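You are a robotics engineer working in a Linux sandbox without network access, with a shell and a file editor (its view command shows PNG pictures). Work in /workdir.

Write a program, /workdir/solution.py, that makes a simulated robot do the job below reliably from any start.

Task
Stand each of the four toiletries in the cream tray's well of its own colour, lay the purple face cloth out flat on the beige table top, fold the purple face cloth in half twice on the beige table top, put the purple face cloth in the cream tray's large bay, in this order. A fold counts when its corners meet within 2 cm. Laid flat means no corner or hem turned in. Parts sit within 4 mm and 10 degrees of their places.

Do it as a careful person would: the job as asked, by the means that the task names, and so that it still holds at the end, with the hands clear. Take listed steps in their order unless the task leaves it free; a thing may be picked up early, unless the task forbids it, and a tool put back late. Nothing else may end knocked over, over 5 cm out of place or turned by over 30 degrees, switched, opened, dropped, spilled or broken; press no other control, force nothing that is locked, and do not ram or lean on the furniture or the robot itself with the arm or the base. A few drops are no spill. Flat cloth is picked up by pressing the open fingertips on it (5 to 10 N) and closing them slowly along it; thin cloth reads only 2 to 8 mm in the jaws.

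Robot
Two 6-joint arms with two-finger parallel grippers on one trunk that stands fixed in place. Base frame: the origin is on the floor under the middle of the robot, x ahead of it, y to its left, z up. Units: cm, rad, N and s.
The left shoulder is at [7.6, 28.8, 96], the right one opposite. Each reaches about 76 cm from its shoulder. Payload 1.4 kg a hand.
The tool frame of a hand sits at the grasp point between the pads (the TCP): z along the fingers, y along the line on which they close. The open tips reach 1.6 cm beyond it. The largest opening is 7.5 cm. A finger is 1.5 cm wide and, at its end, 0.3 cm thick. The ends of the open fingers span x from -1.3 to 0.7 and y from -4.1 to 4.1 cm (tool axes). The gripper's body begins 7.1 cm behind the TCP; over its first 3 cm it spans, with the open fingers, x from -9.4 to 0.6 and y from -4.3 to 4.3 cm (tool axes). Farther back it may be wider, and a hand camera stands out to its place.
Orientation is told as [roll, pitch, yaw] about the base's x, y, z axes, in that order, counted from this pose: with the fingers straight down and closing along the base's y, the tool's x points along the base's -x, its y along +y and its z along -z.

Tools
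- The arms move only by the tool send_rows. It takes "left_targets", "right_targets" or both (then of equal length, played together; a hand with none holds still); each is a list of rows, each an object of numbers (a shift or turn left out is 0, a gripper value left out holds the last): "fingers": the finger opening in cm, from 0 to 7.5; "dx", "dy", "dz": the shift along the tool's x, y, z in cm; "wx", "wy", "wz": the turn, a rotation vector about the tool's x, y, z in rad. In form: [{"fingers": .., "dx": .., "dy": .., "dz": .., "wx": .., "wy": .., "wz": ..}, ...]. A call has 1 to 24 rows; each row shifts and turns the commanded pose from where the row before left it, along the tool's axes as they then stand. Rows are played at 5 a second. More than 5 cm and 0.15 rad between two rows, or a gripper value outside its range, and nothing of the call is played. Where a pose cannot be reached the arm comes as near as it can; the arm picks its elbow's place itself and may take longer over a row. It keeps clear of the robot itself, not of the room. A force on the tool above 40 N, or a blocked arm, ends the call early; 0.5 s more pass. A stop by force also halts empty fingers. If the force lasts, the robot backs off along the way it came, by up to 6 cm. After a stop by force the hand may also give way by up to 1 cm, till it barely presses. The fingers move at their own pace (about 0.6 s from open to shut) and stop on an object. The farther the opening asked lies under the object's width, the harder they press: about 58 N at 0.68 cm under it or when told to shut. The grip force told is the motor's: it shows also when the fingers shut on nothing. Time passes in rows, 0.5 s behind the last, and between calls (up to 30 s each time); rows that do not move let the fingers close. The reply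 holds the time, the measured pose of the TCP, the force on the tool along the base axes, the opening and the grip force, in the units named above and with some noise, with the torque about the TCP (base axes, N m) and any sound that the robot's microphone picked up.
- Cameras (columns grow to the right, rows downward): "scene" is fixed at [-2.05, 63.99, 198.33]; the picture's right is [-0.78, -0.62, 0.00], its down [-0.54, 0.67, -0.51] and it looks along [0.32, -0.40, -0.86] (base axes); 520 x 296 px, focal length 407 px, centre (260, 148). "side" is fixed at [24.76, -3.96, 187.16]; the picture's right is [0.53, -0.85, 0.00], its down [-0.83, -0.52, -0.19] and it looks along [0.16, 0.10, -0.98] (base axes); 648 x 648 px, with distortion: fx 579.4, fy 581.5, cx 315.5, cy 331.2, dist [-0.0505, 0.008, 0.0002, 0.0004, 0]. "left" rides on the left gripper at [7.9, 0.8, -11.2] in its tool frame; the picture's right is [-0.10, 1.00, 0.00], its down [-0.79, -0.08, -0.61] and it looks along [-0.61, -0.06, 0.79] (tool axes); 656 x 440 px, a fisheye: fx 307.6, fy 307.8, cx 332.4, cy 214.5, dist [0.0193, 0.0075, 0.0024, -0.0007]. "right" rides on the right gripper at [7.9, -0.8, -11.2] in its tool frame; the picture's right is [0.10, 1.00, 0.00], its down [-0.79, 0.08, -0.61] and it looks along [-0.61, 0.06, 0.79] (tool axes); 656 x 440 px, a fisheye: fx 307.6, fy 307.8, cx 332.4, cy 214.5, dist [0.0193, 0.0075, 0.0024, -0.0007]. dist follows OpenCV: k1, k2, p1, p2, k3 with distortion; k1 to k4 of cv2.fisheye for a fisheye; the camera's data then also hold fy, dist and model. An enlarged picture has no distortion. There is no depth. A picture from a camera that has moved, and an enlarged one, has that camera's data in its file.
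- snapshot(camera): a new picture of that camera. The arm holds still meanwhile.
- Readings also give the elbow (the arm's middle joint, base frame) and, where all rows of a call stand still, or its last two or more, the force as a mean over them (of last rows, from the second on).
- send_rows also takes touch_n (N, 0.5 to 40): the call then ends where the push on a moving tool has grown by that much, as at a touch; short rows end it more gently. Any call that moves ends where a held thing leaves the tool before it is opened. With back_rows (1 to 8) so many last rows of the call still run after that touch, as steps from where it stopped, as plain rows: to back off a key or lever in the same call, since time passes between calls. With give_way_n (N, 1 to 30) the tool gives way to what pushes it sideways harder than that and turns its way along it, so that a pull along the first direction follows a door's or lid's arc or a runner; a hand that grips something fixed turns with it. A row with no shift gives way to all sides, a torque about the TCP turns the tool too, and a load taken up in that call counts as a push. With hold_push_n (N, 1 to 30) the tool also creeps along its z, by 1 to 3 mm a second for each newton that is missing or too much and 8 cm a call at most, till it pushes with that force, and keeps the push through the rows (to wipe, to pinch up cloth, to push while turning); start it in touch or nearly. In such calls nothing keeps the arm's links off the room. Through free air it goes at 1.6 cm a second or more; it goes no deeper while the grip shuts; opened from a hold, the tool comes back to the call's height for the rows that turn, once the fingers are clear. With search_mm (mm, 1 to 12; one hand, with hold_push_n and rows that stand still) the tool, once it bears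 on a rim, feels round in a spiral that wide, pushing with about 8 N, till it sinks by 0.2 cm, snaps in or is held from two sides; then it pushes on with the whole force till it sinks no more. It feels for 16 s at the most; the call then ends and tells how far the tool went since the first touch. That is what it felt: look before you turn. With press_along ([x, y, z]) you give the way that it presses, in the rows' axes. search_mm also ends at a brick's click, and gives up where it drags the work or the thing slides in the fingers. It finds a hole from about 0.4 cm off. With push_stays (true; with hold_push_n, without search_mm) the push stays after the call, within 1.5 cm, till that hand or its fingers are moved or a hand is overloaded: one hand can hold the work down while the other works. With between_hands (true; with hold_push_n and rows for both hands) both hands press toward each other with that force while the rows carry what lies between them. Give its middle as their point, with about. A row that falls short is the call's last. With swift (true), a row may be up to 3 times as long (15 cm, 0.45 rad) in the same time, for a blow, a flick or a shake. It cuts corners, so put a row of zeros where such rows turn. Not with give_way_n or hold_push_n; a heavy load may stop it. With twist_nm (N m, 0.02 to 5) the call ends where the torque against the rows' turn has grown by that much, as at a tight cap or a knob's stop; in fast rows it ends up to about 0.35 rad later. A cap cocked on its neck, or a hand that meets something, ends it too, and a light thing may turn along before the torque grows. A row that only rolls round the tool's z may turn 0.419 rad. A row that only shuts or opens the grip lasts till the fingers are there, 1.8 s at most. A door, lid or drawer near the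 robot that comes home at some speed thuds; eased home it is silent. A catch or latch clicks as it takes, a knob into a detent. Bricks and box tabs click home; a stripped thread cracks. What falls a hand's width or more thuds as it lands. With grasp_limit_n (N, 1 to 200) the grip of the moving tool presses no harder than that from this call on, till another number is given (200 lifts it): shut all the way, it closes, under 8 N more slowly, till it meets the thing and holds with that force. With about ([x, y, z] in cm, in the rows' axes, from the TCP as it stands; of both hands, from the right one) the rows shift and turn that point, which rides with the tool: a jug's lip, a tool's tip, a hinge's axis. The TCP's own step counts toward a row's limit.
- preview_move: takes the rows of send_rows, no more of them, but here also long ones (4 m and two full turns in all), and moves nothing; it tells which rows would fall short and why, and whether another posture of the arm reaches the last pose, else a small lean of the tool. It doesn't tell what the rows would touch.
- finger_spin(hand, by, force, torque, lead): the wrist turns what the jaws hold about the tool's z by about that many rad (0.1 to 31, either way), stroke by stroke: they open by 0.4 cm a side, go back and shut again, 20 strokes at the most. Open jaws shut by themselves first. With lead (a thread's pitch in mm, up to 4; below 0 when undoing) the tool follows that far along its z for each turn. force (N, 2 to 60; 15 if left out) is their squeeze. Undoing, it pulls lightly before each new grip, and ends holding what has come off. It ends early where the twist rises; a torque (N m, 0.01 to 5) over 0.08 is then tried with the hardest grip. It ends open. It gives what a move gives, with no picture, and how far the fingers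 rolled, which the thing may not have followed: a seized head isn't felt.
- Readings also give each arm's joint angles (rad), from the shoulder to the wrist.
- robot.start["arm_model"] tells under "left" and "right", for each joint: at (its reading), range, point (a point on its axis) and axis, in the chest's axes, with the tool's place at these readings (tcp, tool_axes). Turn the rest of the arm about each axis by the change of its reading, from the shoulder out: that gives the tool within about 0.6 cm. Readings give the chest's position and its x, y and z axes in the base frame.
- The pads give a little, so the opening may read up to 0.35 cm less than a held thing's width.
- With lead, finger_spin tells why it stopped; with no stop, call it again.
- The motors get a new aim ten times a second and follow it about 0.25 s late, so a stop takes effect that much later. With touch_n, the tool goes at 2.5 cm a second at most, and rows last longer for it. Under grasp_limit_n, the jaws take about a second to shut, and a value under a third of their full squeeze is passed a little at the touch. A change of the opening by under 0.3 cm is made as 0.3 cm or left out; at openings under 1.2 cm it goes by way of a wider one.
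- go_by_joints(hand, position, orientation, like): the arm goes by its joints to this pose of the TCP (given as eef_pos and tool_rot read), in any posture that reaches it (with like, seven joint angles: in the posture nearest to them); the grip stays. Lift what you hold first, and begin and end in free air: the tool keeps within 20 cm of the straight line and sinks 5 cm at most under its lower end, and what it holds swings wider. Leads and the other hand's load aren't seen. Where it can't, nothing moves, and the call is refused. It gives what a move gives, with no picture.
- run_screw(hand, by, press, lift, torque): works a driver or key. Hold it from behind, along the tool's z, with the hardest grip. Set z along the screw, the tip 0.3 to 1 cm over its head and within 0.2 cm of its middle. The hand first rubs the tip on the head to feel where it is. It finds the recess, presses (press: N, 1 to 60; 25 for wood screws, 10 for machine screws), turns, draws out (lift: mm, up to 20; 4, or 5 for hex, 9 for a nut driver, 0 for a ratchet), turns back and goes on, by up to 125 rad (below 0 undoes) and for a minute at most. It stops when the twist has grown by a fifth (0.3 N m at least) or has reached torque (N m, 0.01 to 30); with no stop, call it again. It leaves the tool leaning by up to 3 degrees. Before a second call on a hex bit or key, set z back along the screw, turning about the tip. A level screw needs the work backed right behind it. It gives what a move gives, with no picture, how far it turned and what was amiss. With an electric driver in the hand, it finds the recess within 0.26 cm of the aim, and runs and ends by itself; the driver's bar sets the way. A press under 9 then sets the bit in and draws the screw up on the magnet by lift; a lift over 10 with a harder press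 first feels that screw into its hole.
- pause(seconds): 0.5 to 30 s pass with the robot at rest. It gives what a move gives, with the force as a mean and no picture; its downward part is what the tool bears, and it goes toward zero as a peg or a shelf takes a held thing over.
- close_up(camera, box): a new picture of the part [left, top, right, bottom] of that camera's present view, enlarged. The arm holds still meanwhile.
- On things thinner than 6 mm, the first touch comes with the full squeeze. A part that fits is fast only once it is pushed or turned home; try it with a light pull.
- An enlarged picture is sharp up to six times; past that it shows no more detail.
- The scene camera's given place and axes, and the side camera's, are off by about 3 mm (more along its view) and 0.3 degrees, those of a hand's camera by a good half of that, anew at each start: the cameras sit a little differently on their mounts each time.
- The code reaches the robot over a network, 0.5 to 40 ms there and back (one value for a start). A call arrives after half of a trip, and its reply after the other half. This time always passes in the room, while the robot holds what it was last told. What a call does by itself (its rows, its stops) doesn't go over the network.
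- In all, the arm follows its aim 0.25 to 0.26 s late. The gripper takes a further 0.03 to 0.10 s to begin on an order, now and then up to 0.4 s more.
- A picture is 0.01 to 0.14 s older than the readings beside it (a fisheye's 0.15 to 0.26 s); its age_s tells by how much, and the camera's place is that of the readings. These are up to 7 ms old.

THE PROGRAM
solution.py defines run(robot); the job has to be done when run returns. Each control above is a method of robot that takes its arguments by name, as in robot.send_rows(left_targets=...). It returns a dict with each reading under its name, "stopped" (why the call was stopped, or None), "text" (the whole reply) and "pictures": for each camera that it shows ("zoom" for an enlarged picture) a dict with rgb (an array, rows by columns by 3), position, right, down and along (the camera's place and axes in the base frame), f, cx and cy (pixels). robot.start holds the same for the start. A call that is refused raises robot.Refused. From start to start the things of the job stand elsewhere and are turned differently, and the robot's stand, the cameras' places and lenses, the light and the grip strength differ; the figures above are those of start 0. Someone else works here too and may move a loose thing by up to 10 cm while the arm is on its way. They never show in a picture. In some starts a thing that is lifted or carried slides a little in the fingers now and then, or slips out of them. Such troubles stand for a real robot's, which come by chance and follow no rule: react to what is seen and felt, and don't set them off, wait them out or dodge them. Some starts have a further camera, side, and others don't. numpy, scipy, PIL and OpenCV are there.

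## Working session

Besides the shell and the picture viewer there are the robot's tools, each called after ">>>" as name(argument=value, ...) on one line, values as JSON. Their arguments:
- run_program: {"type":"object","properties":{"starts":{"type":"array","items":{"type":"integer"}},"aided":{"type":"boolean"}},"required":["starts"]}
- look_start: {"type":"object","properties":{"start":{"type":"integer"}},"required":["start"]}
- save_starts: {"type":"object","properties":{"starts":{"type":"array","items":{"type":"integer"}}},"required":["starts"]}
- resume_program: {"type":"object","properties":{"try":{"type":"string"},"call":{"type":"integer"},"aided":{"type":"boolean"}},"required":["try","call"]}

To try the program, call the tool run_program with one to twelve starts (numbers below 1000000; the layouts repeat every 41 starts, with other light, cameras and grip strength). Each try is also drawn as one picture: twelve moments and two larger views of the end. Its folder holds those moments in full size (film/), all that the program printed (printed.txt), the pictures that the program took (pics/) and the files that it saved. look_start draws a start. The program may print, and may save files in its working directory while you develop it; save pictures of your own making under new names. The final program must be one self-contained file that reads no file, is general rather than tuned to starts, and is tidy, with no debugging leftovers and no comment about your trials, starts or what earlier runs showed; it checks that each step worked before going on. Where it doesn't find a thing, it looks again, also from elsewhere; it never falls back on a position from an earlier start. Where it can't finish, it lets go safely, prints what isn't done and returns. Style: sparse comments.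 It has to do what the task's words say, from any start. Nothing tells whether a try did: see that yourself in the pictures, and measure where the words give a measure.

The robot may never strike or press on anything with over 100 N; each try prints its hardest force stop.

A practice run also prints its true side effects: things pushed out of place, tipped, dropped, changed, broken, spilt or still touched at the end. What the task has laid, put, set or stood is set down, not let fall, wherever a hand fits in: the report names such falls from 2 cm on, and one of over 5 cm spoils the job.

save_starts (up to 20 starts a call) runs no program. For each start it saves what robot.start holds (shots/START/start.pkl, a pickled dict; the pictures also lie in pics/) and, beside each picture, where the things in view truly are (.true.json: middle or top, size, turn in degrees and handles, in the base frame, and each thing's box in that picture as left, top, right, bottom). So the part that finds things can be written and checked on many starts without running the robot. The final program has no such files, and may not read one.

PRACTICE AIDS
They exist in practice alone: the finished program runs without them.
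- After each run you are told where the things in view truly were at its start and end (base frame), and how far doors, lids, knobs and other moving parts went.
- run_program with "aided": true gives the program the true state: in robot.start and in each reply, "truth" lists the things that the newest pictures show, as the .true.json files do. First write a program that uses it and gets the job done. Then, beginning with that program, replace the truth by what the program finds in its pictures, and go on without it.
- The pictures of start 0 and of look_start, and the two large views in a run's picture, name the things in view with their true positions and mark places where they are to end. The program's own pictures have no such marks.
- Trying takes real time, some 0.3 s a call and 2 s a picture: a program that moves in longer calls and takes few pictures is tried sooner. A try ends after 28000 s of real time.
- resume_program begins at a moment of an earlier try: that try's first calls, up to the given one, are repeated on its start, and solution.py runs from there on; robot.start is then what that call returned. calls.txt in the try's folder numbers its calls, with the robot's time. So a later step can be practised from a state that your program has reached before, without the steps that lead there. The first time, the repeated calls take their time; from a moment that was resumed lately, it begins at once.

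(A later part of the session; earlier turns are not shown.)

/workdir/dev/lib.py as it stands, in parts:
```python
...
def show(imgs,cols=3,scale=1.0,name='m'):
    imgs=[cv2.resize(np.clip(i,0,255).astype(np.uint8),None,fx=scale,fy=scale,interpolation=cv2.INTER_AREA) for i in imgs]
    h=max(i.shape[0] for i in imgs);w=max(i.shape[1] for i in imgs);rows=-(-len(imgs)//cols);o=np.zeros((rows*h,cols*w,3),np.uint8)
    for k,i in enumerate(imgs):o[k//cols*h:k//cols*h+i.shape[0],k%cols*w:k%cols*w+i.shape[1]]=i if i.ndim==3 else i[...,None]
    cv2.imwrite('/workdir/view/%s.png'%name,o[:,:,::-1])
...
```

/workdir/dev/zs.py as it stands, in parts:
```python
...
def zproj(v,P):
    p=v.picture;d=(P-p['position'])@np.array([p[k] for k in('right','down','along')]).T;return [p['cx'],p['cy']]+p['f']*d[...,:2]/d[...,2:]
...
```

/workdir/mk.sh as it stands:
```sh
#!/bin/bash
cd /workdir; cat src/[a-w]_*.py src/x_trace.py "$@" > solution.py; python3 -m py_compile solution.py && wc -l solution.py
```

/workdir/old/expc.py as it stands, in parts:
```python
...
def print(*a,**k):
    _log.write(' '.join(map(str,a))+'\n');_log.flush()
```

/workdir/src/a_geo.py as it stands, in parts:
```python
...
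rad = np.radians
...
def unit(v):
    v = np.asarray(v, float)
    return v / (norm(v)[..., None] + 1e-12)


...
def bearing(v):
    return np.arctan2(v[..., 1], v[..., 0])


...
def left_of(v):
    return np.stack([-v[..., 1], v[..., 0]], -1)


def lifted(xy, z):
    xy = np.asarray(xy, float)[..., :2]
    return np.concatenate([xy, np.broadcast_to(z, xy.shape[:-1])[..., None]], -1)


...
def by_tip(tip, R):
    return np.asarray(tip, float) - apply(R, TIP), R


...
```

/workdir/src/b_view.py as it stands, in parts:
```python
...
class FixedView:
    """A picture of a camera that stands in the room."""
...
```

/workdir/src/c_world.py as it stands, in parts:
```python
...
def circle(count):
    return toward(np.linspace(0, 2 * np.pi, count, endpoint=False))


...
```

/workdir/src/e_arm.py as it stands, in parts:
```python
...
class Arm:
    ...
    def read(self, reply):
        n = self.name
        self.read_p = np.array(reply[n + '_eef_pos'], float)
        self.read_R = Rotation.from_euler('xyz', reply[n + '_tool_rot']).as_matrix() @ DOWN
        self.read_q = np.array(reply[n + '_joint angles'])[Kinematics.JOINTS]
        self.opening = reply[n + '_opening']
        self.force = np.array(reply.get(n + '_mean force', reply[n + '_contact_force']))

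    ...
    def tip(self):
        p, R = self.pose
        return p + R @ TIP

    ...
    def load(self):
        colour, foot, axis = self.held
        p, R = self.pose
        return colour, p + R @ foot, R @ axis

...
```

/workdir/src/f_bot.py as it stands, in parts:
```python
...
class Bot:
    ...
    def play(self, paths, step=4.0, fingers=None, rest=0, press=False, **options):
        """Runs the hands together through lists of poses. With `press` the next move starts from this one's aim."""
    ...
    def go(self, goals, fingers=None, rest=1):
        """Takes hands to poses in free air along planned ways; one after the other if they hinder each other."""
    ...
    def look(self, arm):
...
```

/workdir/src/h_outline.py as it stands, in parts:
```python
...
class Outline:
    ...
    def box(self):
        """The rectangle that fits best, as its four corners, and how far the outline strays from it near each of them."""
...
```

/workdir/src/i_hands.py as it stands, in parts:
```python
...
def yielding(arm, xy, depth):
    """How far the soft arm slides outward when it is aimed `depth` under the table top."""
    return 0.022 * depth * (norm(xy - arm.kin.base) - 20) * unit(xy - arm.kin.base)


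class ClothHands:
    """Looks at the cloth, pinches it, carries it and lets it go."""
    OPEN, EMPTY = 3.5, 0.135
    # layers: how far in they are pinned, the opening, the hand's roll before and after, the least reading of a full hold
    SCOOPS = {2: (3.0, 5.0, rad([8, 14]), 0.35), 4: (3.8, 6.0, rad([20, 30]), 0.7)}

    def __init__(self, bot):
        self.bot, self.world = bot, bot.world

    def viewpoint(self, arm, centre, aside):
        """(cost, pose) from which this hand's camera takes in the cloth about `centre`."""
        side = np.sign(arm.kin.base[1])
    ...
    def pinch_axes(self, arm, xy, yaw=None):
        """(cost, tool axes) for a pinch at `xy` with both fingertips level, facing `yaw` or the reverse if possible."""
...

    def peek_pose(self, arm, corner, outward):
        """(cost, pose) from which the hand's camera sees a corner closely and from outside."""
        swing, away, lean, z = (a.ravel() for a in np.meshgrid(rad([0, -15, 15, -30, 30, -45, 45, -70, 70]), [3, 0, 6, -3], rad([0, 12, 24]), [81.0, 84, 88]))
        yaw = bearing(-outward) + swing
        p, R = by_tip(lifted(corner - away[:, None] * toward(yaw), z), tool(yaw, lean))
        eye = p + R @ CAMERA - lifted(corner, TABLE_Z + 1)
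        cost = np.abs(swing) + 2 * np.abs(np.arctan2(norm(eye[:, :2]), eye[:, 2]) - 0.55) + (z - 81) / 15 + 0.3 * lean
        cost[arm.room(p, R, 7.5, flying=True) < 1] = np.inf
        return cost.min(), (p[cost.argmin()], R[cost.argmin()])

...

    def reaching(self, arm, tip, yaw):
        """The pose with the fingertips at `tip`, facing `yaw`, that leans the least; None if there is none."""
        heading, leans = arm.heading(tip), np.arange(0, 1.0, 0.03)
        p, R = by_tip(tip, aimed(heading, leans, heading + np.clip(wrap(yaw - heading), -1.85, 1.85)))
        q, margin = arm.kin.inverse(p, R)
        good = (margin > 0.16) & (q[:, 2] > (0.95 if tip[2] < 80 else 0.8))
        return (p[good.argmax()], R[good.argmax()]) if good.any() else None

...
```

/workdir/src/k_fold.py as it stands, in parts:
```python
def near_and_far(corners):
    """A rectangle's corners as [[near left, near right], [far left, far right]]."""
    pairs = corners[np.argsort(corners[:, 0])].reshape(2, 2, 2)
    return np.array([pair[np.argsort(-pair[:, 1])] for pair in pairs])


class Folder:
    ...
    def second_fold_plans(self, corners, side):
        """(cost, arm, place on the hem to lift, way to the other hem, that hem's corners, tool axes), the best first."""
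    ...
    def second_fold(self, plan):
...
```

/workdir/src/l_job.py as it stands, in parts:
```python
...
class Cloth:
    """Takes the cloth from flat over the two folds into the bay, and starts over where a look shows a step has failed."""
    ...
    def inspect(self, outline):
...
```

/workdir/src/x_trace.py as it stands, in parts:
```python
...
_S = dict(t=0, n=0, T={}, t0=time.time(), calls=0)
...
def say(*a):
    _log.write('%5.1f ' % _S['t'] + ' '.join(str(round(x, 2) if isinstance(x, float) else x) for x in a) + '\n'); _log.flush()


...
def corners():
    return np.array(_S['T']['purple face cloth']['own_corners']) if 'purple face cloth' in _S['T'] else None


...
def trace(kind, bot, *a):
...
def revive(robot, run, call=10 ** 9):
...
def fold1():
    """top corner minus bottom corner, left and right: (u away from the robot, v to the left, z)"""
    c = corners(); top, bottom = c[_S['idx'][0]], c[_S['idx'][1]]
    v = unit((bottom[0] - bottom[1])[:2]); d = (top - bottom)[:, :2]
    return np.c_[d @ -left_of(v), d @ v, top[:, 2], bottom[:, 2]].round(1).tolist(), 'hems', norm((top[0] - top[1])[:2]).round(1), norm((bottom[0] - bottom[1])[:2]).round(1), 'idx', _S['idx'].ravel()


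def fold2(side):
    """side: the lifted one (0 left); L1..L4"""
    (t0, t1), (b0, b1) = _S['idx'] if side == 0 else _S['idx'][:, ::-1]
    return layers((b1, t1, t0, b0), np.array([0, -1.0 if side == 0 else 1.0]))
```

```bash
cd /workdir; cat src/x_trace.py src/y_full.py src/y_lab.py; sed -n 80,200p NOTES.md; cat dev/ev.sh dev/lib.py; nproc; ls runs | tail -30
```

```text
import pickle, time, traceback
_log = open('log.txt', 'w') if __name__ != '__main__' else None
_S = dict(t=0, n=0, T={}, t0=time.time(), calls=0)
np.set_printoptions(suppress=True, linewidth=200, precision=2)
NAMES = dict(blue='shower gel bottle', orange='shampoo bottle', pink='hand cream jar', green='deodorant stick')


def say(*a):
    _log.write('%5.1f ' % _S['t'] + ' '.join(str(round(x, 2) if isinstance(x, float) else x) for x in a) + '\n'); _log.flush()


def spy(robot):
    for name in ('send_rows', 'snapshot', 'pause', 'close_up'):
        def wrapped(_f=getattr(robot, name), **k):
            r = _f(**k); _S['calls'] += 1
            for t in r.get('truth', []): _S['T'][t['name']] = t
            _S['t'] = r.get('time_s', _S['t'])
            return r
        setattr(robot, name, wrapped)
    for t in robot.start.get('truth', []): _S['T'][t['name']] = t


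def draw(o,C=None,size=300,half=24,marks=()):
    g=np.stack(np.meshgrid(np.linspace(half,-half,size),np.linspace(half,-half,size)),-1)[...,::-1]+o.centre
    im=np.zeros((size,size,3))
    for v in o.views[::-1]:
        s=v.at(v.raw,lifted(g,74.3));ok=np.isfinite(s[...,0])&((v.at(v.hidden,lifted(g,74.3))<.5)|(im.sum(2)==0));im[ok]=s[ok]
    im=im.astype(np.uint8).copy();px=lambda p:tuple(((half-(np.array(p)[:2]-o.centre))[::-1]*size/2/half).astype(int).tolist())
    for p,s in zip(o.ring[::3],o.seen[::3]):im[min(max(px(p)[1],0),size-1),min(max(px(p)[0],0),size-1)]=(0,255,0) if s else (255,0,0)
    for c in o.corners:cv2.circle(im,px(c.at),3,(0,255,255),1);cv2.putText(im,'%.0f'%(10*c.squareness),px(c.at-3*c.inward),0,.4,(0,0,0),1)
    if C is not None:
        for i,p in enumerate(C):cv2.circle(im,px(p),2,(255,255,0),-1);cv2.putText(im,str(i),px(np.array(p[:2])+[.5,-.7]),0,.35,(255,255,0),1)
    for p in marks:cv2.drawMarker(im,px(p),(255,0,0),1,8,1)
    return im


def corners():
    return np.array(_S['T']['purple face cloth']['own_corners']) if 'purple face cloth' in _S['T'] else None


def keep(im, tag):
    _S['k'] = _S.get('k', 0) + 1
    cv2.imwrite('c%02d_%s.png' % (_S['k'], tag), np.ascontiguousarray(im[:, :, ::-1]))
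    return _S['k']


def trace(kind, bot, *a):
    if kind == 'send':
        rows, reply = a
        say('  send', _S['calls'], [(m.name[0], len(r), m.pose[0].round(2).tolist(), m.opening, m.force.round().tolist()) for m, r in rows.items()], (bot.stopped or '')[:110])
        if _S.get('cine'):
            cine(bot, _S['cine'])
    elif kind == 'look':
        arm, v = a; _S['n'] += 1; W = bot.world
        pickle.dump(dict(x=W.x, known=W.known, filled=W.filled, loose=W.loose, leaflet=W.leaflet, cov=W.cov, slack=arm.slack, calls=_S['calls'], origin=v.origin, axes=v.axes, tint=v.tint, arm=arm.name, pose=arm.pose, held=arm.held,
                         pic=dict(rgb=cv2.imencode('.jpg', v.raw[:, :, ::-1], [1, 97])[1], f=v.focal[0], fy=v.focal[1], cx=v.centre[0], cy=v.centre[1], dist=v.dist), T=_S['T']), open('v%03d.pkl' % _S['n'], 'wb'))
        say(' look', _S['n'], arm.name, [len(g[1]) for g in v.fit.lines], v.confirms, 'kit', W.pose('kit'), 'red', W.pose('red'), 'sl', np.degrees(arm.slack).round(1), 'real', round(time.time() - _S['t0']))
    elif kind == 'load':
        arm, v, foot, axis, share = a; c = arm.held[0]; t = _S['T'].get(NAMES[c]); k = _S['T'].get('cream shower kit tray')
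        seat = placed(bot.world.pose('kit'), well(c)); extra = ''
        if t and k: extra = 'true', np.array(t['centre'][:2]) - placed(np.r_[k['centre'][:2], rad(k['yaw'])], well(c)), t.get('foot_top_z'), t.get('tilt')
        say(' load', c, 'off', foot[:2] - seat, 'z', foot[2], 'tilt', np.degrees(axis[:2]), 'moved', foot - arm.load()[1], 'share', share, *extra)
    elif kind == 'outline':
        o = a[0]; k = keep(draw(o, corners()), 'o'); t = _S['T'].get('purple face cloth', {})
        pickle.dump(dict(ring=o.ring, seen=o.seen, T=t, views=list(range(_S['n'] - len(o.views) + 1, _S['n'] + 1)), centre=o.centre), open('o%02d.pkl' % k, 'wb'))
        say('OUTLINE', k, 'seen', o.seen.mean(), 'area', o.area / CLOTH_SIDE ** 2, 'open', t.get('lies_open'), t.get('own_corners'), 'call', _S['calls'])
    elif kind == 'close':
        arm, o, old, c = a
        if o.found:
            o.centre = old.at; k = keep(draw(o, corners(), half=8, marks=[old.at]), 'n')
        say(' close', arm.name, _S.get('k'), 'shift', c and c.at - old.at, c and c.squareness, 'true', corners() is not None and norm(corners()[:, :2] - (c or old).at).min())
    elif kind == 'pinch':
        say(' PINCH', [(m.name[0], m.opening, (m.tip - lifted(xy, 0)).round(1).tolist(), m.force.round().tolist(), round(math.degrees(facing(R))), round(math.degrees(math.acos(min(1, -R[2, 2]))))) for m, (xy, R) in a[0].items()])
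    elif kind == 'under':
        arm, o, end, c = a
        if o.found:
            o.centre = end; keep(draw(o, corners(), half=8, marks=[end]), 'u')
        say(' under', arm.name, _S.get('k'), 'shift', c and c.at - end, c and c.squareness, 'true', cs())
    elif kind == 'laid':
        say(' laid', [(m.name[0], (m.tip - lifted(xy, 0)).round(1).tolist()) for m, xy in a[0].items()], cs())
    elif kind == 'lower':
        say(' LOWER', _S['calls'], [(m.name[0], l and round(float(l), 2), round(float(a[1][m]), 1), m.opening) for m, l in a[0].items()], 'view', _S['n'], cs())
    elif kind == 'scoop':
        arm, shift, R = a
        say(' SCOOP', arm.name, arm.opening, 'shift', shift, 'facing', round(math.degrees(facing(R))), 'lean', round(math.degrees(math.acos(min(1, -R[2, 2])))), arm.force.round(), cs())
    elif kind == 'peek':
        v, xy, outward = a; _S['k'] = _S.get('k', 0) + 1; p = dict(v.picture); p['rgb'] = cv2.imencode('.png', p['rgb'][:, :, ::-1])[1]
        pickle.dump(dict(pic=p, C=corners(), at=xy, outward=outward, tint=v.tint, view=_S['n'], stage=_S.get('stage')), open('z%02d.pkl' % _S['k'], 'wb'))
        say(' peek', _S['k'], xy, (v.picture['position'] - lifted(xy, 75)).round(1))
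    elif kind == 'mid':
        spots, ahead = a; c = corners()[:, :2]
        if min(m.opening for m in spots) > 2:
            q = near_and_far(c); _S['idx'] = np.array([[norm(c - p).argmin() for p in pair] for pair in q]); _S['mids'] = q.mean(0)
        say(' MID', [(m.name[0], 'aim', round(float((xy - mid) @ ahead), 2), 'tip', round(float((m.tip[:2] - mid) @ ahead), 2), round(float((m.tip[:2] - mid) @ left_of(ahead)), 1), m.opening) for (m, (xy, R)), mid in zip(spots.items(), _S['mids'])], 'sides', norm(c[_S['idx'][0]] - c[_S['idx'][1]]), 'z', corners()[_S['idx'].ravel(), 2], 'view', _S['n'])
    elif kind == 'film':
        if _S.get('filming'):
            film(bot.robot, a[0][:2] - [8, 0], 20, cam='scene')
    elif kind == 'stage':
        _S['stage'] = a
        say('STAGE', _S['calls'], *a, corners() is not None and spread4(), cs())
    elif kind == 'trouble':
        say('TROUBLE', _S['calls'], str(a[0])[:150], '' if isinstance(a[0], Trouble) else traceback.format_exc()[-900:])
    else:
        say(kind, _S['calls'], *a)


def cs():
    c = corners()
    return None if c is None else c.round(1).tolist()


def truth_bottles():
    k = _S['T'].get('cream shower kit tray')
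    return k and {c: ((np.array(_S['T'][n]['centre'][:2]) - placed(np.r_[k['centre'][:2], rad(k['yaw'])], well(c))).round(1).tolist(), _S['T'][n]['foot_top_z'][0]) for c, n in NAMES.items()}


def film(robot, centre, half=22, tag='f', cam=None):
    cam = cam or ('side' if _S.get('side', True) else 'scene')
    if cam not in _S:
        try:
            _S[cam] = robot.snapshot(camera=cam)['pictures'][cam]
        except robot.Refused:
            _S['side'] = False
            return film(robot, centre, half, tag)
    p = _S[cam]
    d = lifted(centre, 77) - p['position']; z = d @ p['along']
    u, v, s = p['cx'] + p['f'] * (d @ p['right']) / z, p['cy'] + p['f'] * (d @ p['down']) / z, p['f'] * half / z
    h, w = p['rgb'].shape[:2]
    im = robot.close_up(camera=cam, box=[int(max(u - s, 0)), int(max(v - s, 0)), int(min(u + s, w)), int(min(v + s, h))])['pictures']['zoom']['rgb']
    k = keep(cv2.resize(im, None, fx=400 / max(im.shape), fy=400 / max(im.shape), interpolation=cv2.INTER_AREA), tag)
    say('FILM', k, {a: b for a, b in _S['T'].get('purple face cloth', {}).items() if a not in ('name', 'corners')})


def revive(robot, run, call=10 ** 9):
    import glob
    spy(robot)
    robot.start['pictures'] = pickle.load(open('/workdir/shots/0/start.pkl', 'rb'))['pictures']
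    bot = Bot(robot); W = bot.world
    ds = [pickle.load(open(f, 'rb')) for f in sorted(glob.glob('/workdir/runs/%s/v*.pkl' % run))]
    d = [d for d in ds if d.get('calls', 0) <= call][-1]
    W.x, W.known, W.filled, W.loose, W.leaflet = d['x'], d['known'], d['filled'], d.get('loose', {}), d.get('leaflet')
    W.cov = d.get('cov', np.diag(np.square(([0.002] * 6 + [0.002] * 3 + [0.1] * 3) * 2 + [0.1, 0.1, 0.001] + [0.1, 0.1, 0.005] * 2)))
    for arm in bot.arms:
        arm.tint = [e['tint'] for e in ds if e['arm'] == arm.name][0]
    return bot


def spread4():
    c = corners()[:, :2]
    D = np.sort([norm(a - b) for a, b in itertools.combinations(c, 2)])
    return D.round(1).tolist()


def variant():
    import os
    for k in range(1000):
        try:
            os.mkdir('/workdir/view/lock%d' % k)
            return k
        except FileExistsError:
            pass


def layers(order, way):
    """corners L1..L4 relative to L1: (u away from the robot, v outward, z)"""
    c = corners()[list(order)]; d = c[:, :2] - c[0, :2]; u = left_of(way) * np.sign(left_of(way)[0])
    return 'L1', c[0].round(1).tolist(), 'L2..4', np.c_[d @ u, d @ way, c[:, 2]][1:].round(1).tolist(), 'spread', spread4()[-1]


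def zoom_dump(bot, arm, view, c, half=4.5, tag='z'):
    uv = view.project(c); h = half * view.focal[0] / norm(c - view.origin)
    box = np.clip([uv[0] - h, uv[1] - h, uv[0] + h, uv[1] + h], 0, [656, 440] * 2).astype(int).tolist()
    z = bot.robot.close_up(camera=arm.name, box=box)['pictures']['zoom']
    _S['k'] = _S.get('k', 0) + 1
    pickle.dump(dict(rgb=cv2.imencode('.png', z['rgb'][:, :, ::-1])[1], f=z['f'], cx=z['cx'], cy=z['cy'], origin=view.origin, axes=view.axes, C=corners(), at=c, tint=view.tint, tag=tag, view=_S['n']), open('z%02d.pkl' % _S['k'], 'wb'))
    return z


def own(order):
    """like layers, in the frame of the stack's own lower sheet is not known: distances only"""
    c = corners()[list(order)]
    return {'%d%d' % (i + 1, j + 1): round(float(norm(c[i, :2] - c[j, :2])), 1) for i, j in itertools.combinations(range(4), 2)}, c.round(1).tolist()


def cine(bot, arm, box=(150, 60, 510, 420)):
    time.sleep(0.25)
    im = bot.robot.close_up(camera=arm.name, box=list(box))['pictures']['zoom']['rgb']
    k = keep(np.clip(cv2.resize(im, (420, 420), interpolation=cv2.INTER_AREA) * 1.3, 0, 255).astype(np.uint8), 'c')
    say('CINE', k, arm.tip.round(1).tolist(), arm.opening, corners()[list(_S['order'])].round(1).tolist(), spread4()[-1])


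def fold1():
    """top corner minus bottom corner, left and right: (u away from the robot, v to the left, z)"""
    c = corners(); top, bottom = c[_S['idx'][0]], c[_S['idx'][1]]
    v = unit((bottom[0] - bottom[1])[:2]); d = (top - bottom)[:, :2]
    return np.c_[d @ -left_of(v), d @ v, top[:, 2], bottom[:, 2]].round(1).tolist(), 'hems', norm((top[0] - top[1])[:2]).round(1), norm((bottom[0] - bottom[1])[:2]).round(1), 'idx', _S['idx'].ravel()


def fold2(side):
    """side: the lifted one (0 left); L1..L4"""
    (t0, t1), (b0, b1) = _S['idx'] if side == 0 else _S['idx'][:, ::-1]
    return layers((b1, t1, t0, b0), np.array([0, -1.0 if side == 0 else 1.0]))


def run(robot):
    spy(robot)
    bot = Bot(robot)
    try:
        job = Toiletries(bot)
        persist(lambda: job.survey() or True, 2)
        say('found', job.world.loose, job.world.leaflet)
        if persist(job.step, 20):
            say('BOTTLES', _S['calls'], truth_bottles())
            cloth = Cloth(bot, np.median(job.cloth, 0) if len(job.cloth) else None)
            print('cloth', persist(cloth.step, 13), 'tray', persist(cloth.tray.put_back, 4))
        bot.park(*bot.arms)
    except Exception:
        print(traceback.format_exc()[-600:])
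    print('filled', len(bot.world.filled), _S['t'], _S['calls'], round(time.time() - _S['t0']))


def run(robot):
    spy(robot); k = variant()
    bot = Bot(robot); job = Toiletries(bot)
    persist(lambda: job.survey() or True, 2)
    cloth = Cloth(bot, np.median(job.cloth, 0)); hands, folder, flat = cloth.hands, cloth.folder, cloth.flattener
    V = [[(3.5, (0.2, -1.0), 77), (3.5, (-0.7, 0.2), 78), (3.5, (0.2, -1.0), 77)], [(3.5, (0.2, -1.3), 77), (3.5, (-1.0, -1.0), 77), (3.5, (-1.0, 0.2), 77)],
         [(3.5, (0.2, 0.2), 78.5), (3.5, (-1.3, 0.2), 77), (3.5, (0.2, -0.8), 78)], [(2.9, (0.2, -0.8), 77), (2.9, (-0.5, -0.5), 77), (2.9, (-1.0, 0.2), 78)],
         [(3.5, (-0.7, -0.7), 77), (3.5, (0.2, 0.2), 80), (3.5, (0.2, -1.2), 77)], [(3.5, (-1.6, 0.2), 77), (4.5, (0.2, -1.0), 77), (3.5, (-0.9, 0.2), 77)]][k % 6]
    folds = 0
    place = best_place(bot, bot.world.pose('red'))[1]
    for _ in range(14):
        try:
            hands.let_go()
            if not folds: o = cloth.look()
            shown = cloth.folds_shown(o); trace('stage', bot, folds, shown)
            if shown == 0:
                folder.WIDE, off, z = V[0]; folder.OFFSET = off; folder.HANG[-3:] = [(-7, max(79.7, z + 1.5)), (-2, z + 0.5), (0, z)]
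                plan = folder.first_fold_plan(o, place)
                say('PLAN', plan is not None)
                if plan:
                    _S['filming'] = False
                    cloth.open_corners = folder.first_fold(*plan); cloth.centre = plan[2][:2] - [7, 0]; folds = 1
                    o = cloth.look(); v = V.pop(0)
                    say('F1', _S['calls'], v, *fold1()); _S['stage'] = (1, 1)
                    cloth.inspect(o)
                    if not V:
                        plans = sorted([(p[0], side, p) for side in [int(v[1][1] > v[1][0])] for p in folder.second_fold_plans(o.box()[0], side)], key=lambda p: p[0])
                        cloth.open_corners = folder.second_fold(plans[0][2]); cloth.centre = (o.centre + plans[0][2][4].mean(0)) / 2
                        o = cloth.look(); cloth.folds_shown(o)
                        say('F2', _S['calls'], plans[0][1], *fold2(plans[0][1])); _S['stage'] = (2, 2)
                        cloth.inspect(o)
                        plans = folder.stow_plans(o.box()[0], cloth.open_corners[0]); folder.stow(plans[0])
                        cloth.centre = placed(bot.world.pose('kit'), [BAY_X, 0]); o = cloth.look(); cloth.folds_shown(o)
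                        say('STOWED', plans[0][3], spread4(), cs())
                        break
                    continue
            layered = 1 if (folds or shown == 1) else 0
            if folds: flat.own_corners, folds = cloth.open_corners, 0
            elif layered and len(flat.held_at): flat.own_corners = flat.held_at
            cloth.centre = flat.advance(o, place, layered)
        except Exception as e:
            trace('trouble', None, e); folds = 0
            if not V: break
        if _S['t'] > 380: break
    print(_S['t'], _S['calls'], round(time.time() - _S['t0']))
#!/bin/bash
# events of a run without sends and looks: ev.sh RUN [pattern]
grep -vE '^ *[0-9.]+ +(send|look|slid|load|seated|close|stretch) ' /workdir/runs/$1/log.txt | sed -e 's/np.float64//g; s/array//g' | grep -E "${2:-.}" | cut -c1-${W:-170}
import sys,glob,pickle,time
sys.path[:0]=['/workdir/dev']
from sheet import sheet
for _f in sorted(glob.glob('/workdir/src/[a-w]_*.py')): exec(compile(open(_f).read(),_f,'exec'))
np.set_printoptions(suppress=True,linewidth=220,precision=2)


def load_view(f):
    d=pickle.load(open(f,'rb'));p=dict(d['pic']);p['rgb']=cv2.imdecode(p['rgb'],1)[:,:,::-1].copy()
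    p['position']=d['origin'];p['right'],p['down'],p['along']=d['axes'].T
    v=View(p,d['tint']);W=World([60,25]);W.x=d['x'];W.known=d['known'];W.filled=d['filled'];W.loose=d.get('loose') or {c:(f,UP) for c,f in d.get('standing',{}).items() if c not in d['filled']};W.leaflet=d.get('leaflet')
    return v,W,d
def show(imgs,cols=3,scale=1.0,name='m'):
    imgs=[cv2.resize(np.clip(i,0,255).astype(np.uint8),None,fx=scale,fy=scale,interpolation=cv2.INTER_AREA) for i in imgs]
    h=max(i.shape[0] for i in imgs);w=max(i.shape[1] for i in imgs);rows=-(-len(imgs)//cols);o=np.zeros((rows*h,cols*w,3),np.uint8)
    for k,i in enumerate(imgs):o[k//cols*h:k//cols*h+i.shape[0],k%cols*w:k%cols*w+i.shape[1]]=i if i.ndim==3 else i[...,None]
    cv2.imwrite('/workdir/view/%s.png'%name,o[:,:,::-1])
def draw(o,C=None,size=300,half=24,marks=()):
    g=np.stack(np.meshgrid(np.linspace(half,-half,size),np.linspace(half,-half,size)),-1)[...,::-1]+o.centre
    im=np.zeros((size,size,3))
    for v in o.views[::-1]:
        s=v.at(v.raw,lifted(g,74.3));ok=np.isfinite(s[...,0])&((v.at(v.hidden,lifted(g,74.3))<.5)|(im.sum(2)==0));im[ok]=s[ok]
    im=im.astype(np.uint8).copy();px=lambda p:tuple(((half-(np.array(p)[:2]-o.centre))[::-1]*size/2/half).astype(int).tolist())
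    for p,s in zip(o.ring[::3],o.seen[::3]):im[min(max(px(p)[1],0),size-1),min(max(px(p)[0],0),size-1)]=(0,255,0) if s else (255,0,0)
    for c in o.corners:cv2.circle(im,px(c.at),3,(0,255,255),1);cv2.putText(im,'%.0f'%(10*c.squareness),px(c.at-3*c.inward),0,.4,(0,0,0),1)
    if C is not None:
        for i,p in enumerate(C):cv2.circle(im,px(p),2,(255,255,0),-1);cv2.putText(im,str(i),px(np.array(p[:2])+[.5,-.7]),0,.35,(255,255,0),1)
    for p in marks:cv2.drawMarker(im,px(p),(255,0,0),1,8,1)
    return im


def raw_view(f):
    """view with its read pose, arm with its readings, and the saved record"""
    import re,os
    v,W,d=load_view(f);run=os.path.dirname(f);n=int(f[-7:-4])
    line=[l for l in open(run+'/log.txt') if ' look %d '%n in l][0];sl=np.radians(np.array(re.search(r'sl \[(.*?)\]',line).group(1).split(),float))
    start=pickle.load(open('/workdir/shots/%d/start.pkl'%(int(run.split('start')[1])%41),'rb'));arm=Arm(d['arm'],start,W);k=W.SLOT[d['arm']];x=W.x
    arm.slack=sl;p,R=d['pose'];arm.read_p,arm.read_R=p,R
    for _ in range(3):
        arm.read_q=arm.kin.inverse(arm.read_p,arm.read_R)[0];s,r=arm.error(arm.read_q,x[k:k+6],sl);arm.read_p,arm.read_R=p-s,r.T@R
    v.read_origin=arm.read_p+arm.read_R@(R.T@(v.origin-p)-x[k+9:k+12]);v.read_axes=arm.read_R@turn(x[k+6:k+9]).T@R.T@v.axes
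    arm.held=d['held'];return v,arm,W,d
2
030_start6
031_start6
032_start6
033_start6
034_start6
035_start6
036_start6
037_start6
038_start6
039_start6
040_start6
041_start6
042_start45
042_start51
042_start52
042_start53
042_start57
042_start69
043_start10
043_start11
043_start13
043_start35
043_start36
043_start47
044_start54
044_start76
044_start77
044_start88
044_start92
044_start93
```

```bash
cd /workdir; cat dev/zs.py; export OMP_NUM_THREADS=1; python3 - <<'E'
import glob,pickle,collections
c=collections.Counter()
for f in sorted(glob.glob('runs/04[2-4]*/z*.pkl')):
    d=pickle.load(open(f,'rb')); c[f.split('/')[1],str(d.get('stage'))[:8]]+=1
for k,v in c.items(): print(k,v)
E
for r in runs/044_*; do echo $r; W=230 dev/ev.sh ${r#runs/} 'F1|F2|STOWED'; done
```

```text
# zs.py SIZE COLS run:n ... : peeks (with true corners) and outline pictures as a sheet
exec(open('/workdir/dev/lib.py').read())
def zload(r,n):
    d=pickle.load(open(glob.glob('/workdir/runs/%s/z%02d.pkl'%(r,int(n)))[0],'rb'));p=dict(d['pic']);p['rgb']=cv2.imdecode(p['rgb'],1)[:,:,::-1].copy();v=FixedView(p);v.tint=d['tint'];return v,d
def zproj(v,P):
    p=v.picture;d=(P-p['position'])@np.array([p[k] for k in('right','down','along')]).T;return [p['cx'],p['cy']]+p['f']*d[...,:2]/d[...,2:]
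if __name__=='__main__':
    size,cols=int(sys.argv[1]),int(sys.argv[2]);ims=[]
    for a in sys.argv[3:]:
        r,n=a.split(':');r=r.replace('_','_start')
        f=glob.glob('/workdir/runs/%s/c%02d_*.png'%(r,int(n)))
        if f:im=cv2.imread(f[0])[:,:,::-1].copy()
        else:
            v,d=zload(r,n);im=np.clip(v.raw*1.3,0,255).astype(np.uint8)
            if d['C'] is not None:
                for q in zproj(v,d['C']):cv2.circle(im,tuple(np.clip(q,-99,999).astype(int).tolist()),5,(255,255,0),-1)
            im=im[::-1,::-1]
        im=cv2.resize(im,(size,size),interpolation=cv2.INTER_AREA);cv2.putText(im,a,(5,16),0,.5,(0,0,0),2);ims.append(im)
    show(ims,cols,1)
('042_start51', '(1, 1, 0') 2
('042_start51', '(2, 2, 0') 6
('042_start53', '(1, 1, 1') 2
('042_start53', '(2, 2, 1') 1
('042_start57', '(1, 1, 1') 2
('042_start57', '(2, 2, 1') 1
('042_start57', '(2, None') 1
('042_start69', '(1, 1, 1') 2
('042_start69', '(2, 2, 1') 5
('043_start10', '(1, 1)') 4
('043_start11', '(1, 1)') 2
('043_start13', '(1, 1)') 4
('043_start35', '(1, 1)') 6
('043_start35', '(2, 2)') 1
('043_start36', '(1, 1)') 4
('043_start47', '(1, 1)') 2
('044_start54', '(1, 1)') 4
('044_start76', '(1, 1)') 6
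('044_start76', '(2, 2)') 1
('044_start77', '(1, 1)') 2
('044_start88', '(1, 1)') 4
('044_start92', '(1, 1)') 6
('044_start92', '(2, 2)') 1
('044_start93', '(1, 1)') 6
('044_start93', '(2, 2)') 1
runs/044_start54
142.1 F1 71 (3.5, (0.2, -1.3), 77) [[-4.8, -1.4, 74.3, 75.0], [-1.3, -1.2, 74.5, 74.3]] hems 29.5 29.5 idx [2 1 3 0]
376.4 F1 197 (3.5, (-1.0, -1.0), 77) [[-1.5, 0.1, 74.4, 74.4], [-0.8, -0.4, 74.7, 74.3]] hems 29.9 29.4 idx [2 1 3 0]
runs/044_start76
120.0 F1 69 (3.5, (-0.7, -0.7), 77) [[-0.9, 0.2, 75.4, 74.3], [-1.4, 0.2, 74.5, 74.3]] hems 29.7 29.7 idx [3 2 0 1]
209.7 F1 119 (3.5, (0.2, 0.2), 80) [[-4.5, -0.4, 74.3, 74.3], [-3.4, -1.3, 74.3, 74.3]] hems 29.8 28.9 idx [3 2 0 1]
307.3 F1 169 (3.5, (0.2, -1.2), 77) [[-2.3, -1.9, 74.8, 74.5], [0.5, -1.8, 74.7, 74.3]] hems 29.8 29.8 idx [3 2 0 1]
340.7 F2 192 0 L1 [33.3, -8.5, 74.3] L2..4 [[0.6, 1.9, 74.6], [0.3, 1.4, 75.2], [3.0, 0.7, 77.1]] spread 3.1
runs/044_start77
 99.8 F1 56 (2.9, (0.2, -0.8), 77) [[-3.0, -0.7, 74.3, 74.3], [-1.3, -0.5, 74.3, 74.3]] hems 29.5 29.6 idx [2 1 3 0]
runs/044_start88
168.7 F1 92 (3.5, (-1.6, 0.2), 77) [[1.8, 2.2, 74.3, 74.6], [-4.3, 3.2, 74.5, 74.6]] hems 29.3 29.7 idx [3 0 2 1]
347.3 F1 191 (4.5, (0.2, -1.0), 77) [[-2.1, -1.5, 74.3, 74.3], [0.6, -1.4, 74.8, 74.3]] hems 29.6 29.6 idx [2 1 3 0]
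runs/044_start92
258.2 F1 140 (3.5, (0.2, 0.2), 78.5) [[-1.2, 0.4, 74.5, 74.3], [-1.4, 0.7, 75.2, 74.8]] hems 29.5 29.8 idx [3 2 0 1]
315.9 F1 173 (3.5, (-1.3, 0.2), 77) [[1.6, 0.8, 75.2, 74.5], [-1.1, 1.2, 75.3, 74.7]] hems 29.6 29.8 idx [3 2 0 1]
376.4 F1 206 (3.5, (0.2, -0.8), 78) [[-2.5, -1.4, 74.7, 74.4], [-0.4, -0.8, 75.0, 74.5]] hems 29.5 30.0 idx [3 2 0 1]
405.6 F2 228 0 L1 [33.8, -13.5, 74.4] L2..4 [[-0.5, 0.8, 74.9], [-0.1, 1.1, 75.5], [1.5, -0.4, 76.5]] spread 2.3
454.4 STOWED [1.   0.03] [0.8, 1.2, 1.4, 2.1, 2.8, 3.4] [[38.1, 32.5, 78.6], [37.0, 34.3, 76.4], [37.4, 31.5, 76.9], [38.1, 31.1, 77.4]]
runs/044_start93
 99.4 F1 55 (3.5, (0.2, -1.0), 77) [[-5.5, -2.3, 74.3, 74.4], [-1.6, -2.3, 74.3, 74.3]] hems 29.9 29.6 idx [3 2 0 1]
160.5 F1 88 (3.5, (-0.7, 0.2), 78) [[-1.6, 0.8, 74.4, 74.3], [-3.8, 1.0, 74.3, 74.4]] hems 29.7 29.8 idx [3 2 0 1]
401.9 F1 221 (3.5, (0.2, -1.0), 77) [[-3.1, -0.6, 74.4, 74.4], [-1.1, -0.2, 75.0, 74.4]] hems 29.5 29.8 idx [2 1 3 0]
432.3 F2 242 0 L1 [33.1, -11.6, 74.4] L2..4 [[-1.0, 0.1, 75.1], [0.0, 0.9, 75.9], [1.7, -1.1, 76.5]] spread 3.0
472.4 STOWED [1.   0.03] [1.8, 3.1, 3.6, 3.8, 6.5, 7.4] [[42.8, 33.8, 74.9], [46.4, 34.2, 75.1], [50.2, 34.6, 76.0], [49.0, 35.9, 78.1]]
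```

```bash
cd /workdir; export OMP_NUM_THREADS=1; cat > dev/zr.py <<'E'
# rectified peeks
exec(open('/workdir/dev/zs.py').read().split("if __name__")[0])
def zall(stage,pat='04[2-9]*'):
    out=[]
    for f in sorted(glob.glob('/workdir/runs/%s/z*.pkl'%pat)):
        d=pickle.load(open(f,'rb'))
        if 'pic' in d and d.get('stage') and d['stage'][0]==stage and d['stage'][1]==stage:
            p=dict(d['pic']);p['rgb']=cv2.imdecode(p['rgb'],1)[:,:,::-1].copy();v=FixedView(p);v.tint=d['tint'];out.append((f.split('/')[-2][:3]+'_'+f.split('start')[1].split('/')[0]+':'+f[-6:-4],v,d))
    return out
if __name__=='__main__':
    L=zall(int(sys.argv[1]));L=L[int(sys.argv[2]):int(sys.argv[3]):int(sys.argv[4])];ims=[]
    for name,v,d in L:
        im=np.clip(v.raw*1.25,0,255).astype(np.uint8)
        for q in zproj(v,d['C']):cv2.circle(im,tuple(np.clip(q,-99,999).astype(int).tolist()),4,(255,255,0),-1)
        im=cv2.resize(im[::-1,::-1],(300,300),interpolation=cv2.INTER_AREA);cv2.putText(im,name,(5,16),0,.5,(0,0,0),2);ims.append(im)
    show(ims,5,1)
E
python3 dev/zr.py 1 0 60 3
```

```text
(no output)
```

View /workdir/view/m.png

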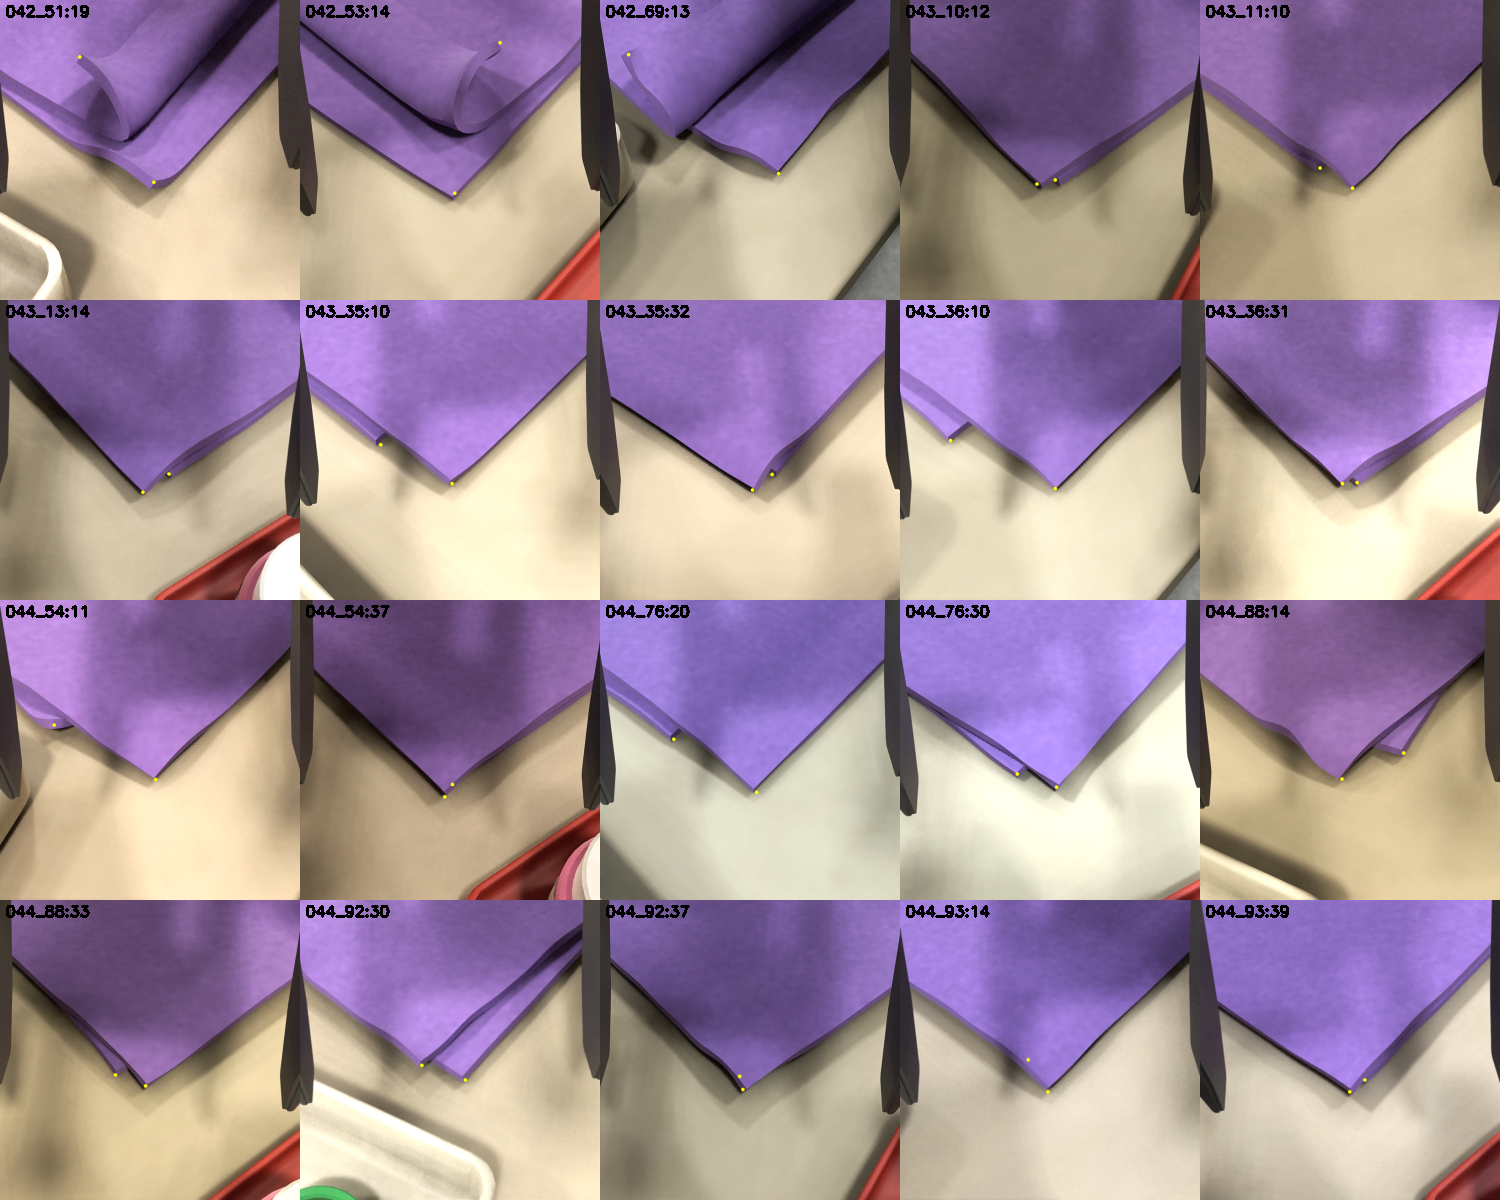

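```bash
cd /workdir
python3 - <<'E'
import re
s=open('src/i_hands.py').read()
s=s.replace('''    def peek_pose(self, arm, corner, outward):
        """(cost, pose) from which the hand's camera sees a corner closely and from outside."""
        swing, away, lean, z = (a.ravel() for a in np.meshgrid(rad([0, -15, 15, -30, 30, -45, 45, -70, 70]), [3, 0, 6, -3], rad([0, 12, 24]), [81.0, 84, 88]))''','''    def peek_pose(self, arm, corner, outward, slant=0.55):
        """(cost, pose) from which the hand's camera sees a corner closely and from outside, `slant` off the vertical."""
        swing, away, lean, z = (a.ravel() for a in np.meshgrid(rad([0, -15, 15, -30, 30, -45, 45, -70, 70]), [3, 0, 6, -2.3], rad([0, 12, 24]), [81.0, 84, 88]))''')
s=s.replace("eye[:, 2]) - 0.55)","eye[:, 2]) - slant)")
s=s.replace('''    def reaching(self, arm, tip, yaw):''','''    def nudge(self, strokes, top):
        """Presses shut fingertips on the top layer, at the height `top`, and slides it along; {arm: (xy, tool axes, shift)}."""
        bot, depth = self.bot, self.DEPTH

        def poses(arm, xy, *heights):
            return [by_tip(lifted(xy - yielding(arm, xy, max(top - z, 0)), z), strokes[arm][1]) for z in heights]

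        aims = {arm: xy for arm, (xy, _, _) in strokes.items()}
        bot.go({arm: poses(arm, xy, top + 3.5)[0] for arm, xy in aims.items()}, fingers=0.0, rest=0)
        bot.play({arm: poses(arm, xy, top + 1, top - depth) for arm, xy in aims.items()}, step=1.5, rest=1, press=True)
        goals = {arm: arm.tip[:2] + shift for arm, (_, _, shift) in strokes.items()}
        trace('pressed', bot, strokes)
        for _ in range(2):
            aims = {arm: xy + goals[arm] - arm.tip[:2] for arm, xy in aims.items()}
            bot.play({arm: poses(arm, xy, top - depth) for arm, xy in aims.items()}, step=0.8, rest=1, press=True)
            trace('slid', bot, goals)
        bot.play({arm: poses(arm, xy, top + 1, top + 4) for arm, xy in aims.items()}, step=2.0)

    def reaching(self, arm, tip, yaw):''')
s=s.replace("    OPEN, EMPTY = 3.5, 0.135\n","    OPEN, EMPTY, DEPTH = 3.5, 0.135, 0.9\n")
open('src/i_hands.py','w').write(s)
s=open('src/x_trace.py').read()
s=s.replace('''    elif kind == 'film':''','''    elif kind == 'pressed':
        say(' pressed', [(m.name[0], (m.tip - lifted(xy, 0)).round(1).tolist(), sh.round(1).tolist()) for m, (xy, R, sh) in a[0].items()], _S['rep']() if 'rep' in _S else '')
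    elif kind == 'slid':
        say(' slide', [(m.name[0], (m.tip - lifted(xy, 0)).round(1).tolist()) for m, xy in a[0].items()], _S['rep']() if 'rep' in _S else '')
    elif kind == 'film':''')
open('src/x_trace.py','w').write(s)
E
cat > src/y_lab.py <<'E'


def run(robot):
    bot = revive(robot, '044_start76', 69); _S['idx'] = np.array([[3, 2], [0, 1]])
    cloth = Cloth(bot, np.array([38.0, 5])); hands, folder = cloth.hands, cloth.folder
    cloth.centre = corners()[:, :2].mean(0) + [7, 0]
    _S['rep'] = lambda: [r[:3] for r in fold1()[0]]
    try:
        o = cloth.look(); near, far = near_and_far(o.box()[0])
        side = 0; want = np.array([-2.0, 0.6])
        for it in range(5):
            ahead = unit((far - near).sum(0)); left = left_of(ahead)
            bot.go({arm: hands.peek_pose(arm, xy, -ahead, 0.25)[1] for arm, xy in zip(bot.arms, near)}, fingers=7.5, rest=2)
            for arm in bot.arms: bot.look(arm)
            f = np.array(fold1()[0]); say('F1', _S['calls'], _S['n'], *fold1())
            d = want - f[:, 0]
            if np.abs(d).max() < 0.35 or it == 4: break
            psi = (d[1] - d[0]) / 29.5; mid = far.mean(0) - ahead
            strokes = {}
            for arm, s in zip(bot.arms, (1, -1)):
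                xy = mid - 4.5 * ahead + s * 11 * left
                strokes[arm] = xy, hands.pinch_axes(arm, xy, bearing(ahead))[1], d.mean() * ahead + psi * left_of(xy - mid)
            hands.nudge(strokes, 75.1)
        o = cloth.look(); folder.NEARER = 1.4
        plan = folder.second_fold_plans(o.box()[0], side)[0]
        cloth.open_corners = folder.second_fold(plan); cloth.centre = (o.centre + plan[4].mean(0)) / 2
        _S['rep'] = lambda: fold2(side)[3:]
        o = cloth.look(); say('F2', _S['calls'], *fold2(side)); _S['stage'] = (2, 2); cloth.inspect(o)
        near, far = near_and_far(o.box()[0]); ahead = unit((far - near).sum(0)); way = -left_of(ahead); c = near[1]
        for (a, b), sh in (((5, 5), (-1, 0)), ((5, 5), (0, -1)), ((11, 7), (0, 1)), ((11, 7), (-1, 0))):
            xy = c + a * ahead - b * way; arm = bot.right
            hands.nudge({arm: (xy, hands.pinch_axes(arm, xy, bearing(ahead))[1], sh[0] * ahead + sh[1] * way)}, 76.2)
            cloth.inspect(o); say('N2', _S['calls'], (a, b), sh, *fold2(side))
    except Exception as e:
        trace('trouble', None, e)
    print(_S['t'], _S['calls'], round(time.time() - _S['t0']))
E
./mk.sh src/y_lab.py
```

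```text
2583 solution.py
```

>>> resume_program(try="044_start76", call=69, aided=true)

```text
start 76: the program ran to its end; ended at 239 s after 96 calls; force stops 0; side effects: none; picture: runs/045_start76/film.png
truly, at the start (base frame, cm): cream shower kit tray middle [39.2, 40.5, 75.7], turned -92.0 degrees; shower gel bottle middle [36.5, -30.9, 79.8], turned -109.0 degrees; shampoo bottle middle [39.0, -23.3, 79.3], turned -109.0 degrees; hand cream jar middle [31.4, -20.8, 76.9], turned -109.0 degrees; deodorant stick middle [28.9, -28.3, 78.1], turned -109.0 degrees; purple face cloth middle [58.8, -30.9, 75.8], its own corners [[58.9, -29.1, 74.3], [70.1, -24.6, 74.3], [53.0, -39.1, 74.3], [43.4, -26.6, 74.4]], 40% lying open; beige table top top [59.5, 18.0, 74.0], turned -90.0 degrees; cream tray's large bay top [39.4, 44.8, 74.4], turned -92.0 degrees; red toiletry tray middle [34.0, -25.8, 74.6], turned -109.0 degrees; glass cleaner spray middle [42.8, -59.0, 99.0], turned -6.0 degrees; glass cleaner trigger middle [39.4, -58.6, 108.2], turned to -0.0 degrees (shut 0.0, open 20.0); sanitiser trigger middle [52.4, -57.8, 108.2], turned to -0.0 degrees (shut 0.0, open 20.0); sanitiser spray middle [55.8, -58.1, 99.0], turned -5.0 degrees
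truly, at the end (base frame, cm): cream shower kit tray middle [39.2, 40.5, 75.7], turned -92.0 degrees; shower gel bottle middle [36.5, -30.9, 79.8], turned -109.0 degrees; shampoo bottle middle [39.0, -23.3, 79.3], turned -109.0 degrees; hand cream jar middle [31.4, -20.8, 76.9], turned -109.0 degrees; deodorant stick middle [28.9, -28.3, 78.1], turned -109.0 degrees; purple face cloth middle [42.5, -4.0, 75.3], its own corners [[37.1, -10.4, 76.7], [38.5, -12.5, 74.3], [37.0, -12.5, 74.4], [36.8, -13.4, 74.8]], 28% lying open; beige table top top [59.5, 18.0, 74.0], turned -90.0 degrees; cream tray's large bay top [39.4, 44.8, 74.4], turned -92.0 degrees; red toiletry tray middle [34.0, -25.8, 74.6], turned -109.0 degrees; glass cleaner spray middle [42.8, -59.0, 99.0], turned -6.0 degrees
truly, parts that move: glass cleaner trigger turns from 0 (shut) to 20 (open) degrees: -0 at the start, -0 to -0 on the way, -0 at the end; sanitiser trigger turns from 0 (shut) to 20 (open) degrees: -0 at the start, -0 to -0 on the way, -0 at the end; bathroom cleaner trigger turns from 0 (shut) to 20 (open) degrees: -0 at the start, -0 to -0 on the way, -0 at the end; descaler trigger turns from 0 (shut) to 20 (open) degrees: -0 at the start, -0 to -0 on the way, -0 at the end
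238.7 96 584
```

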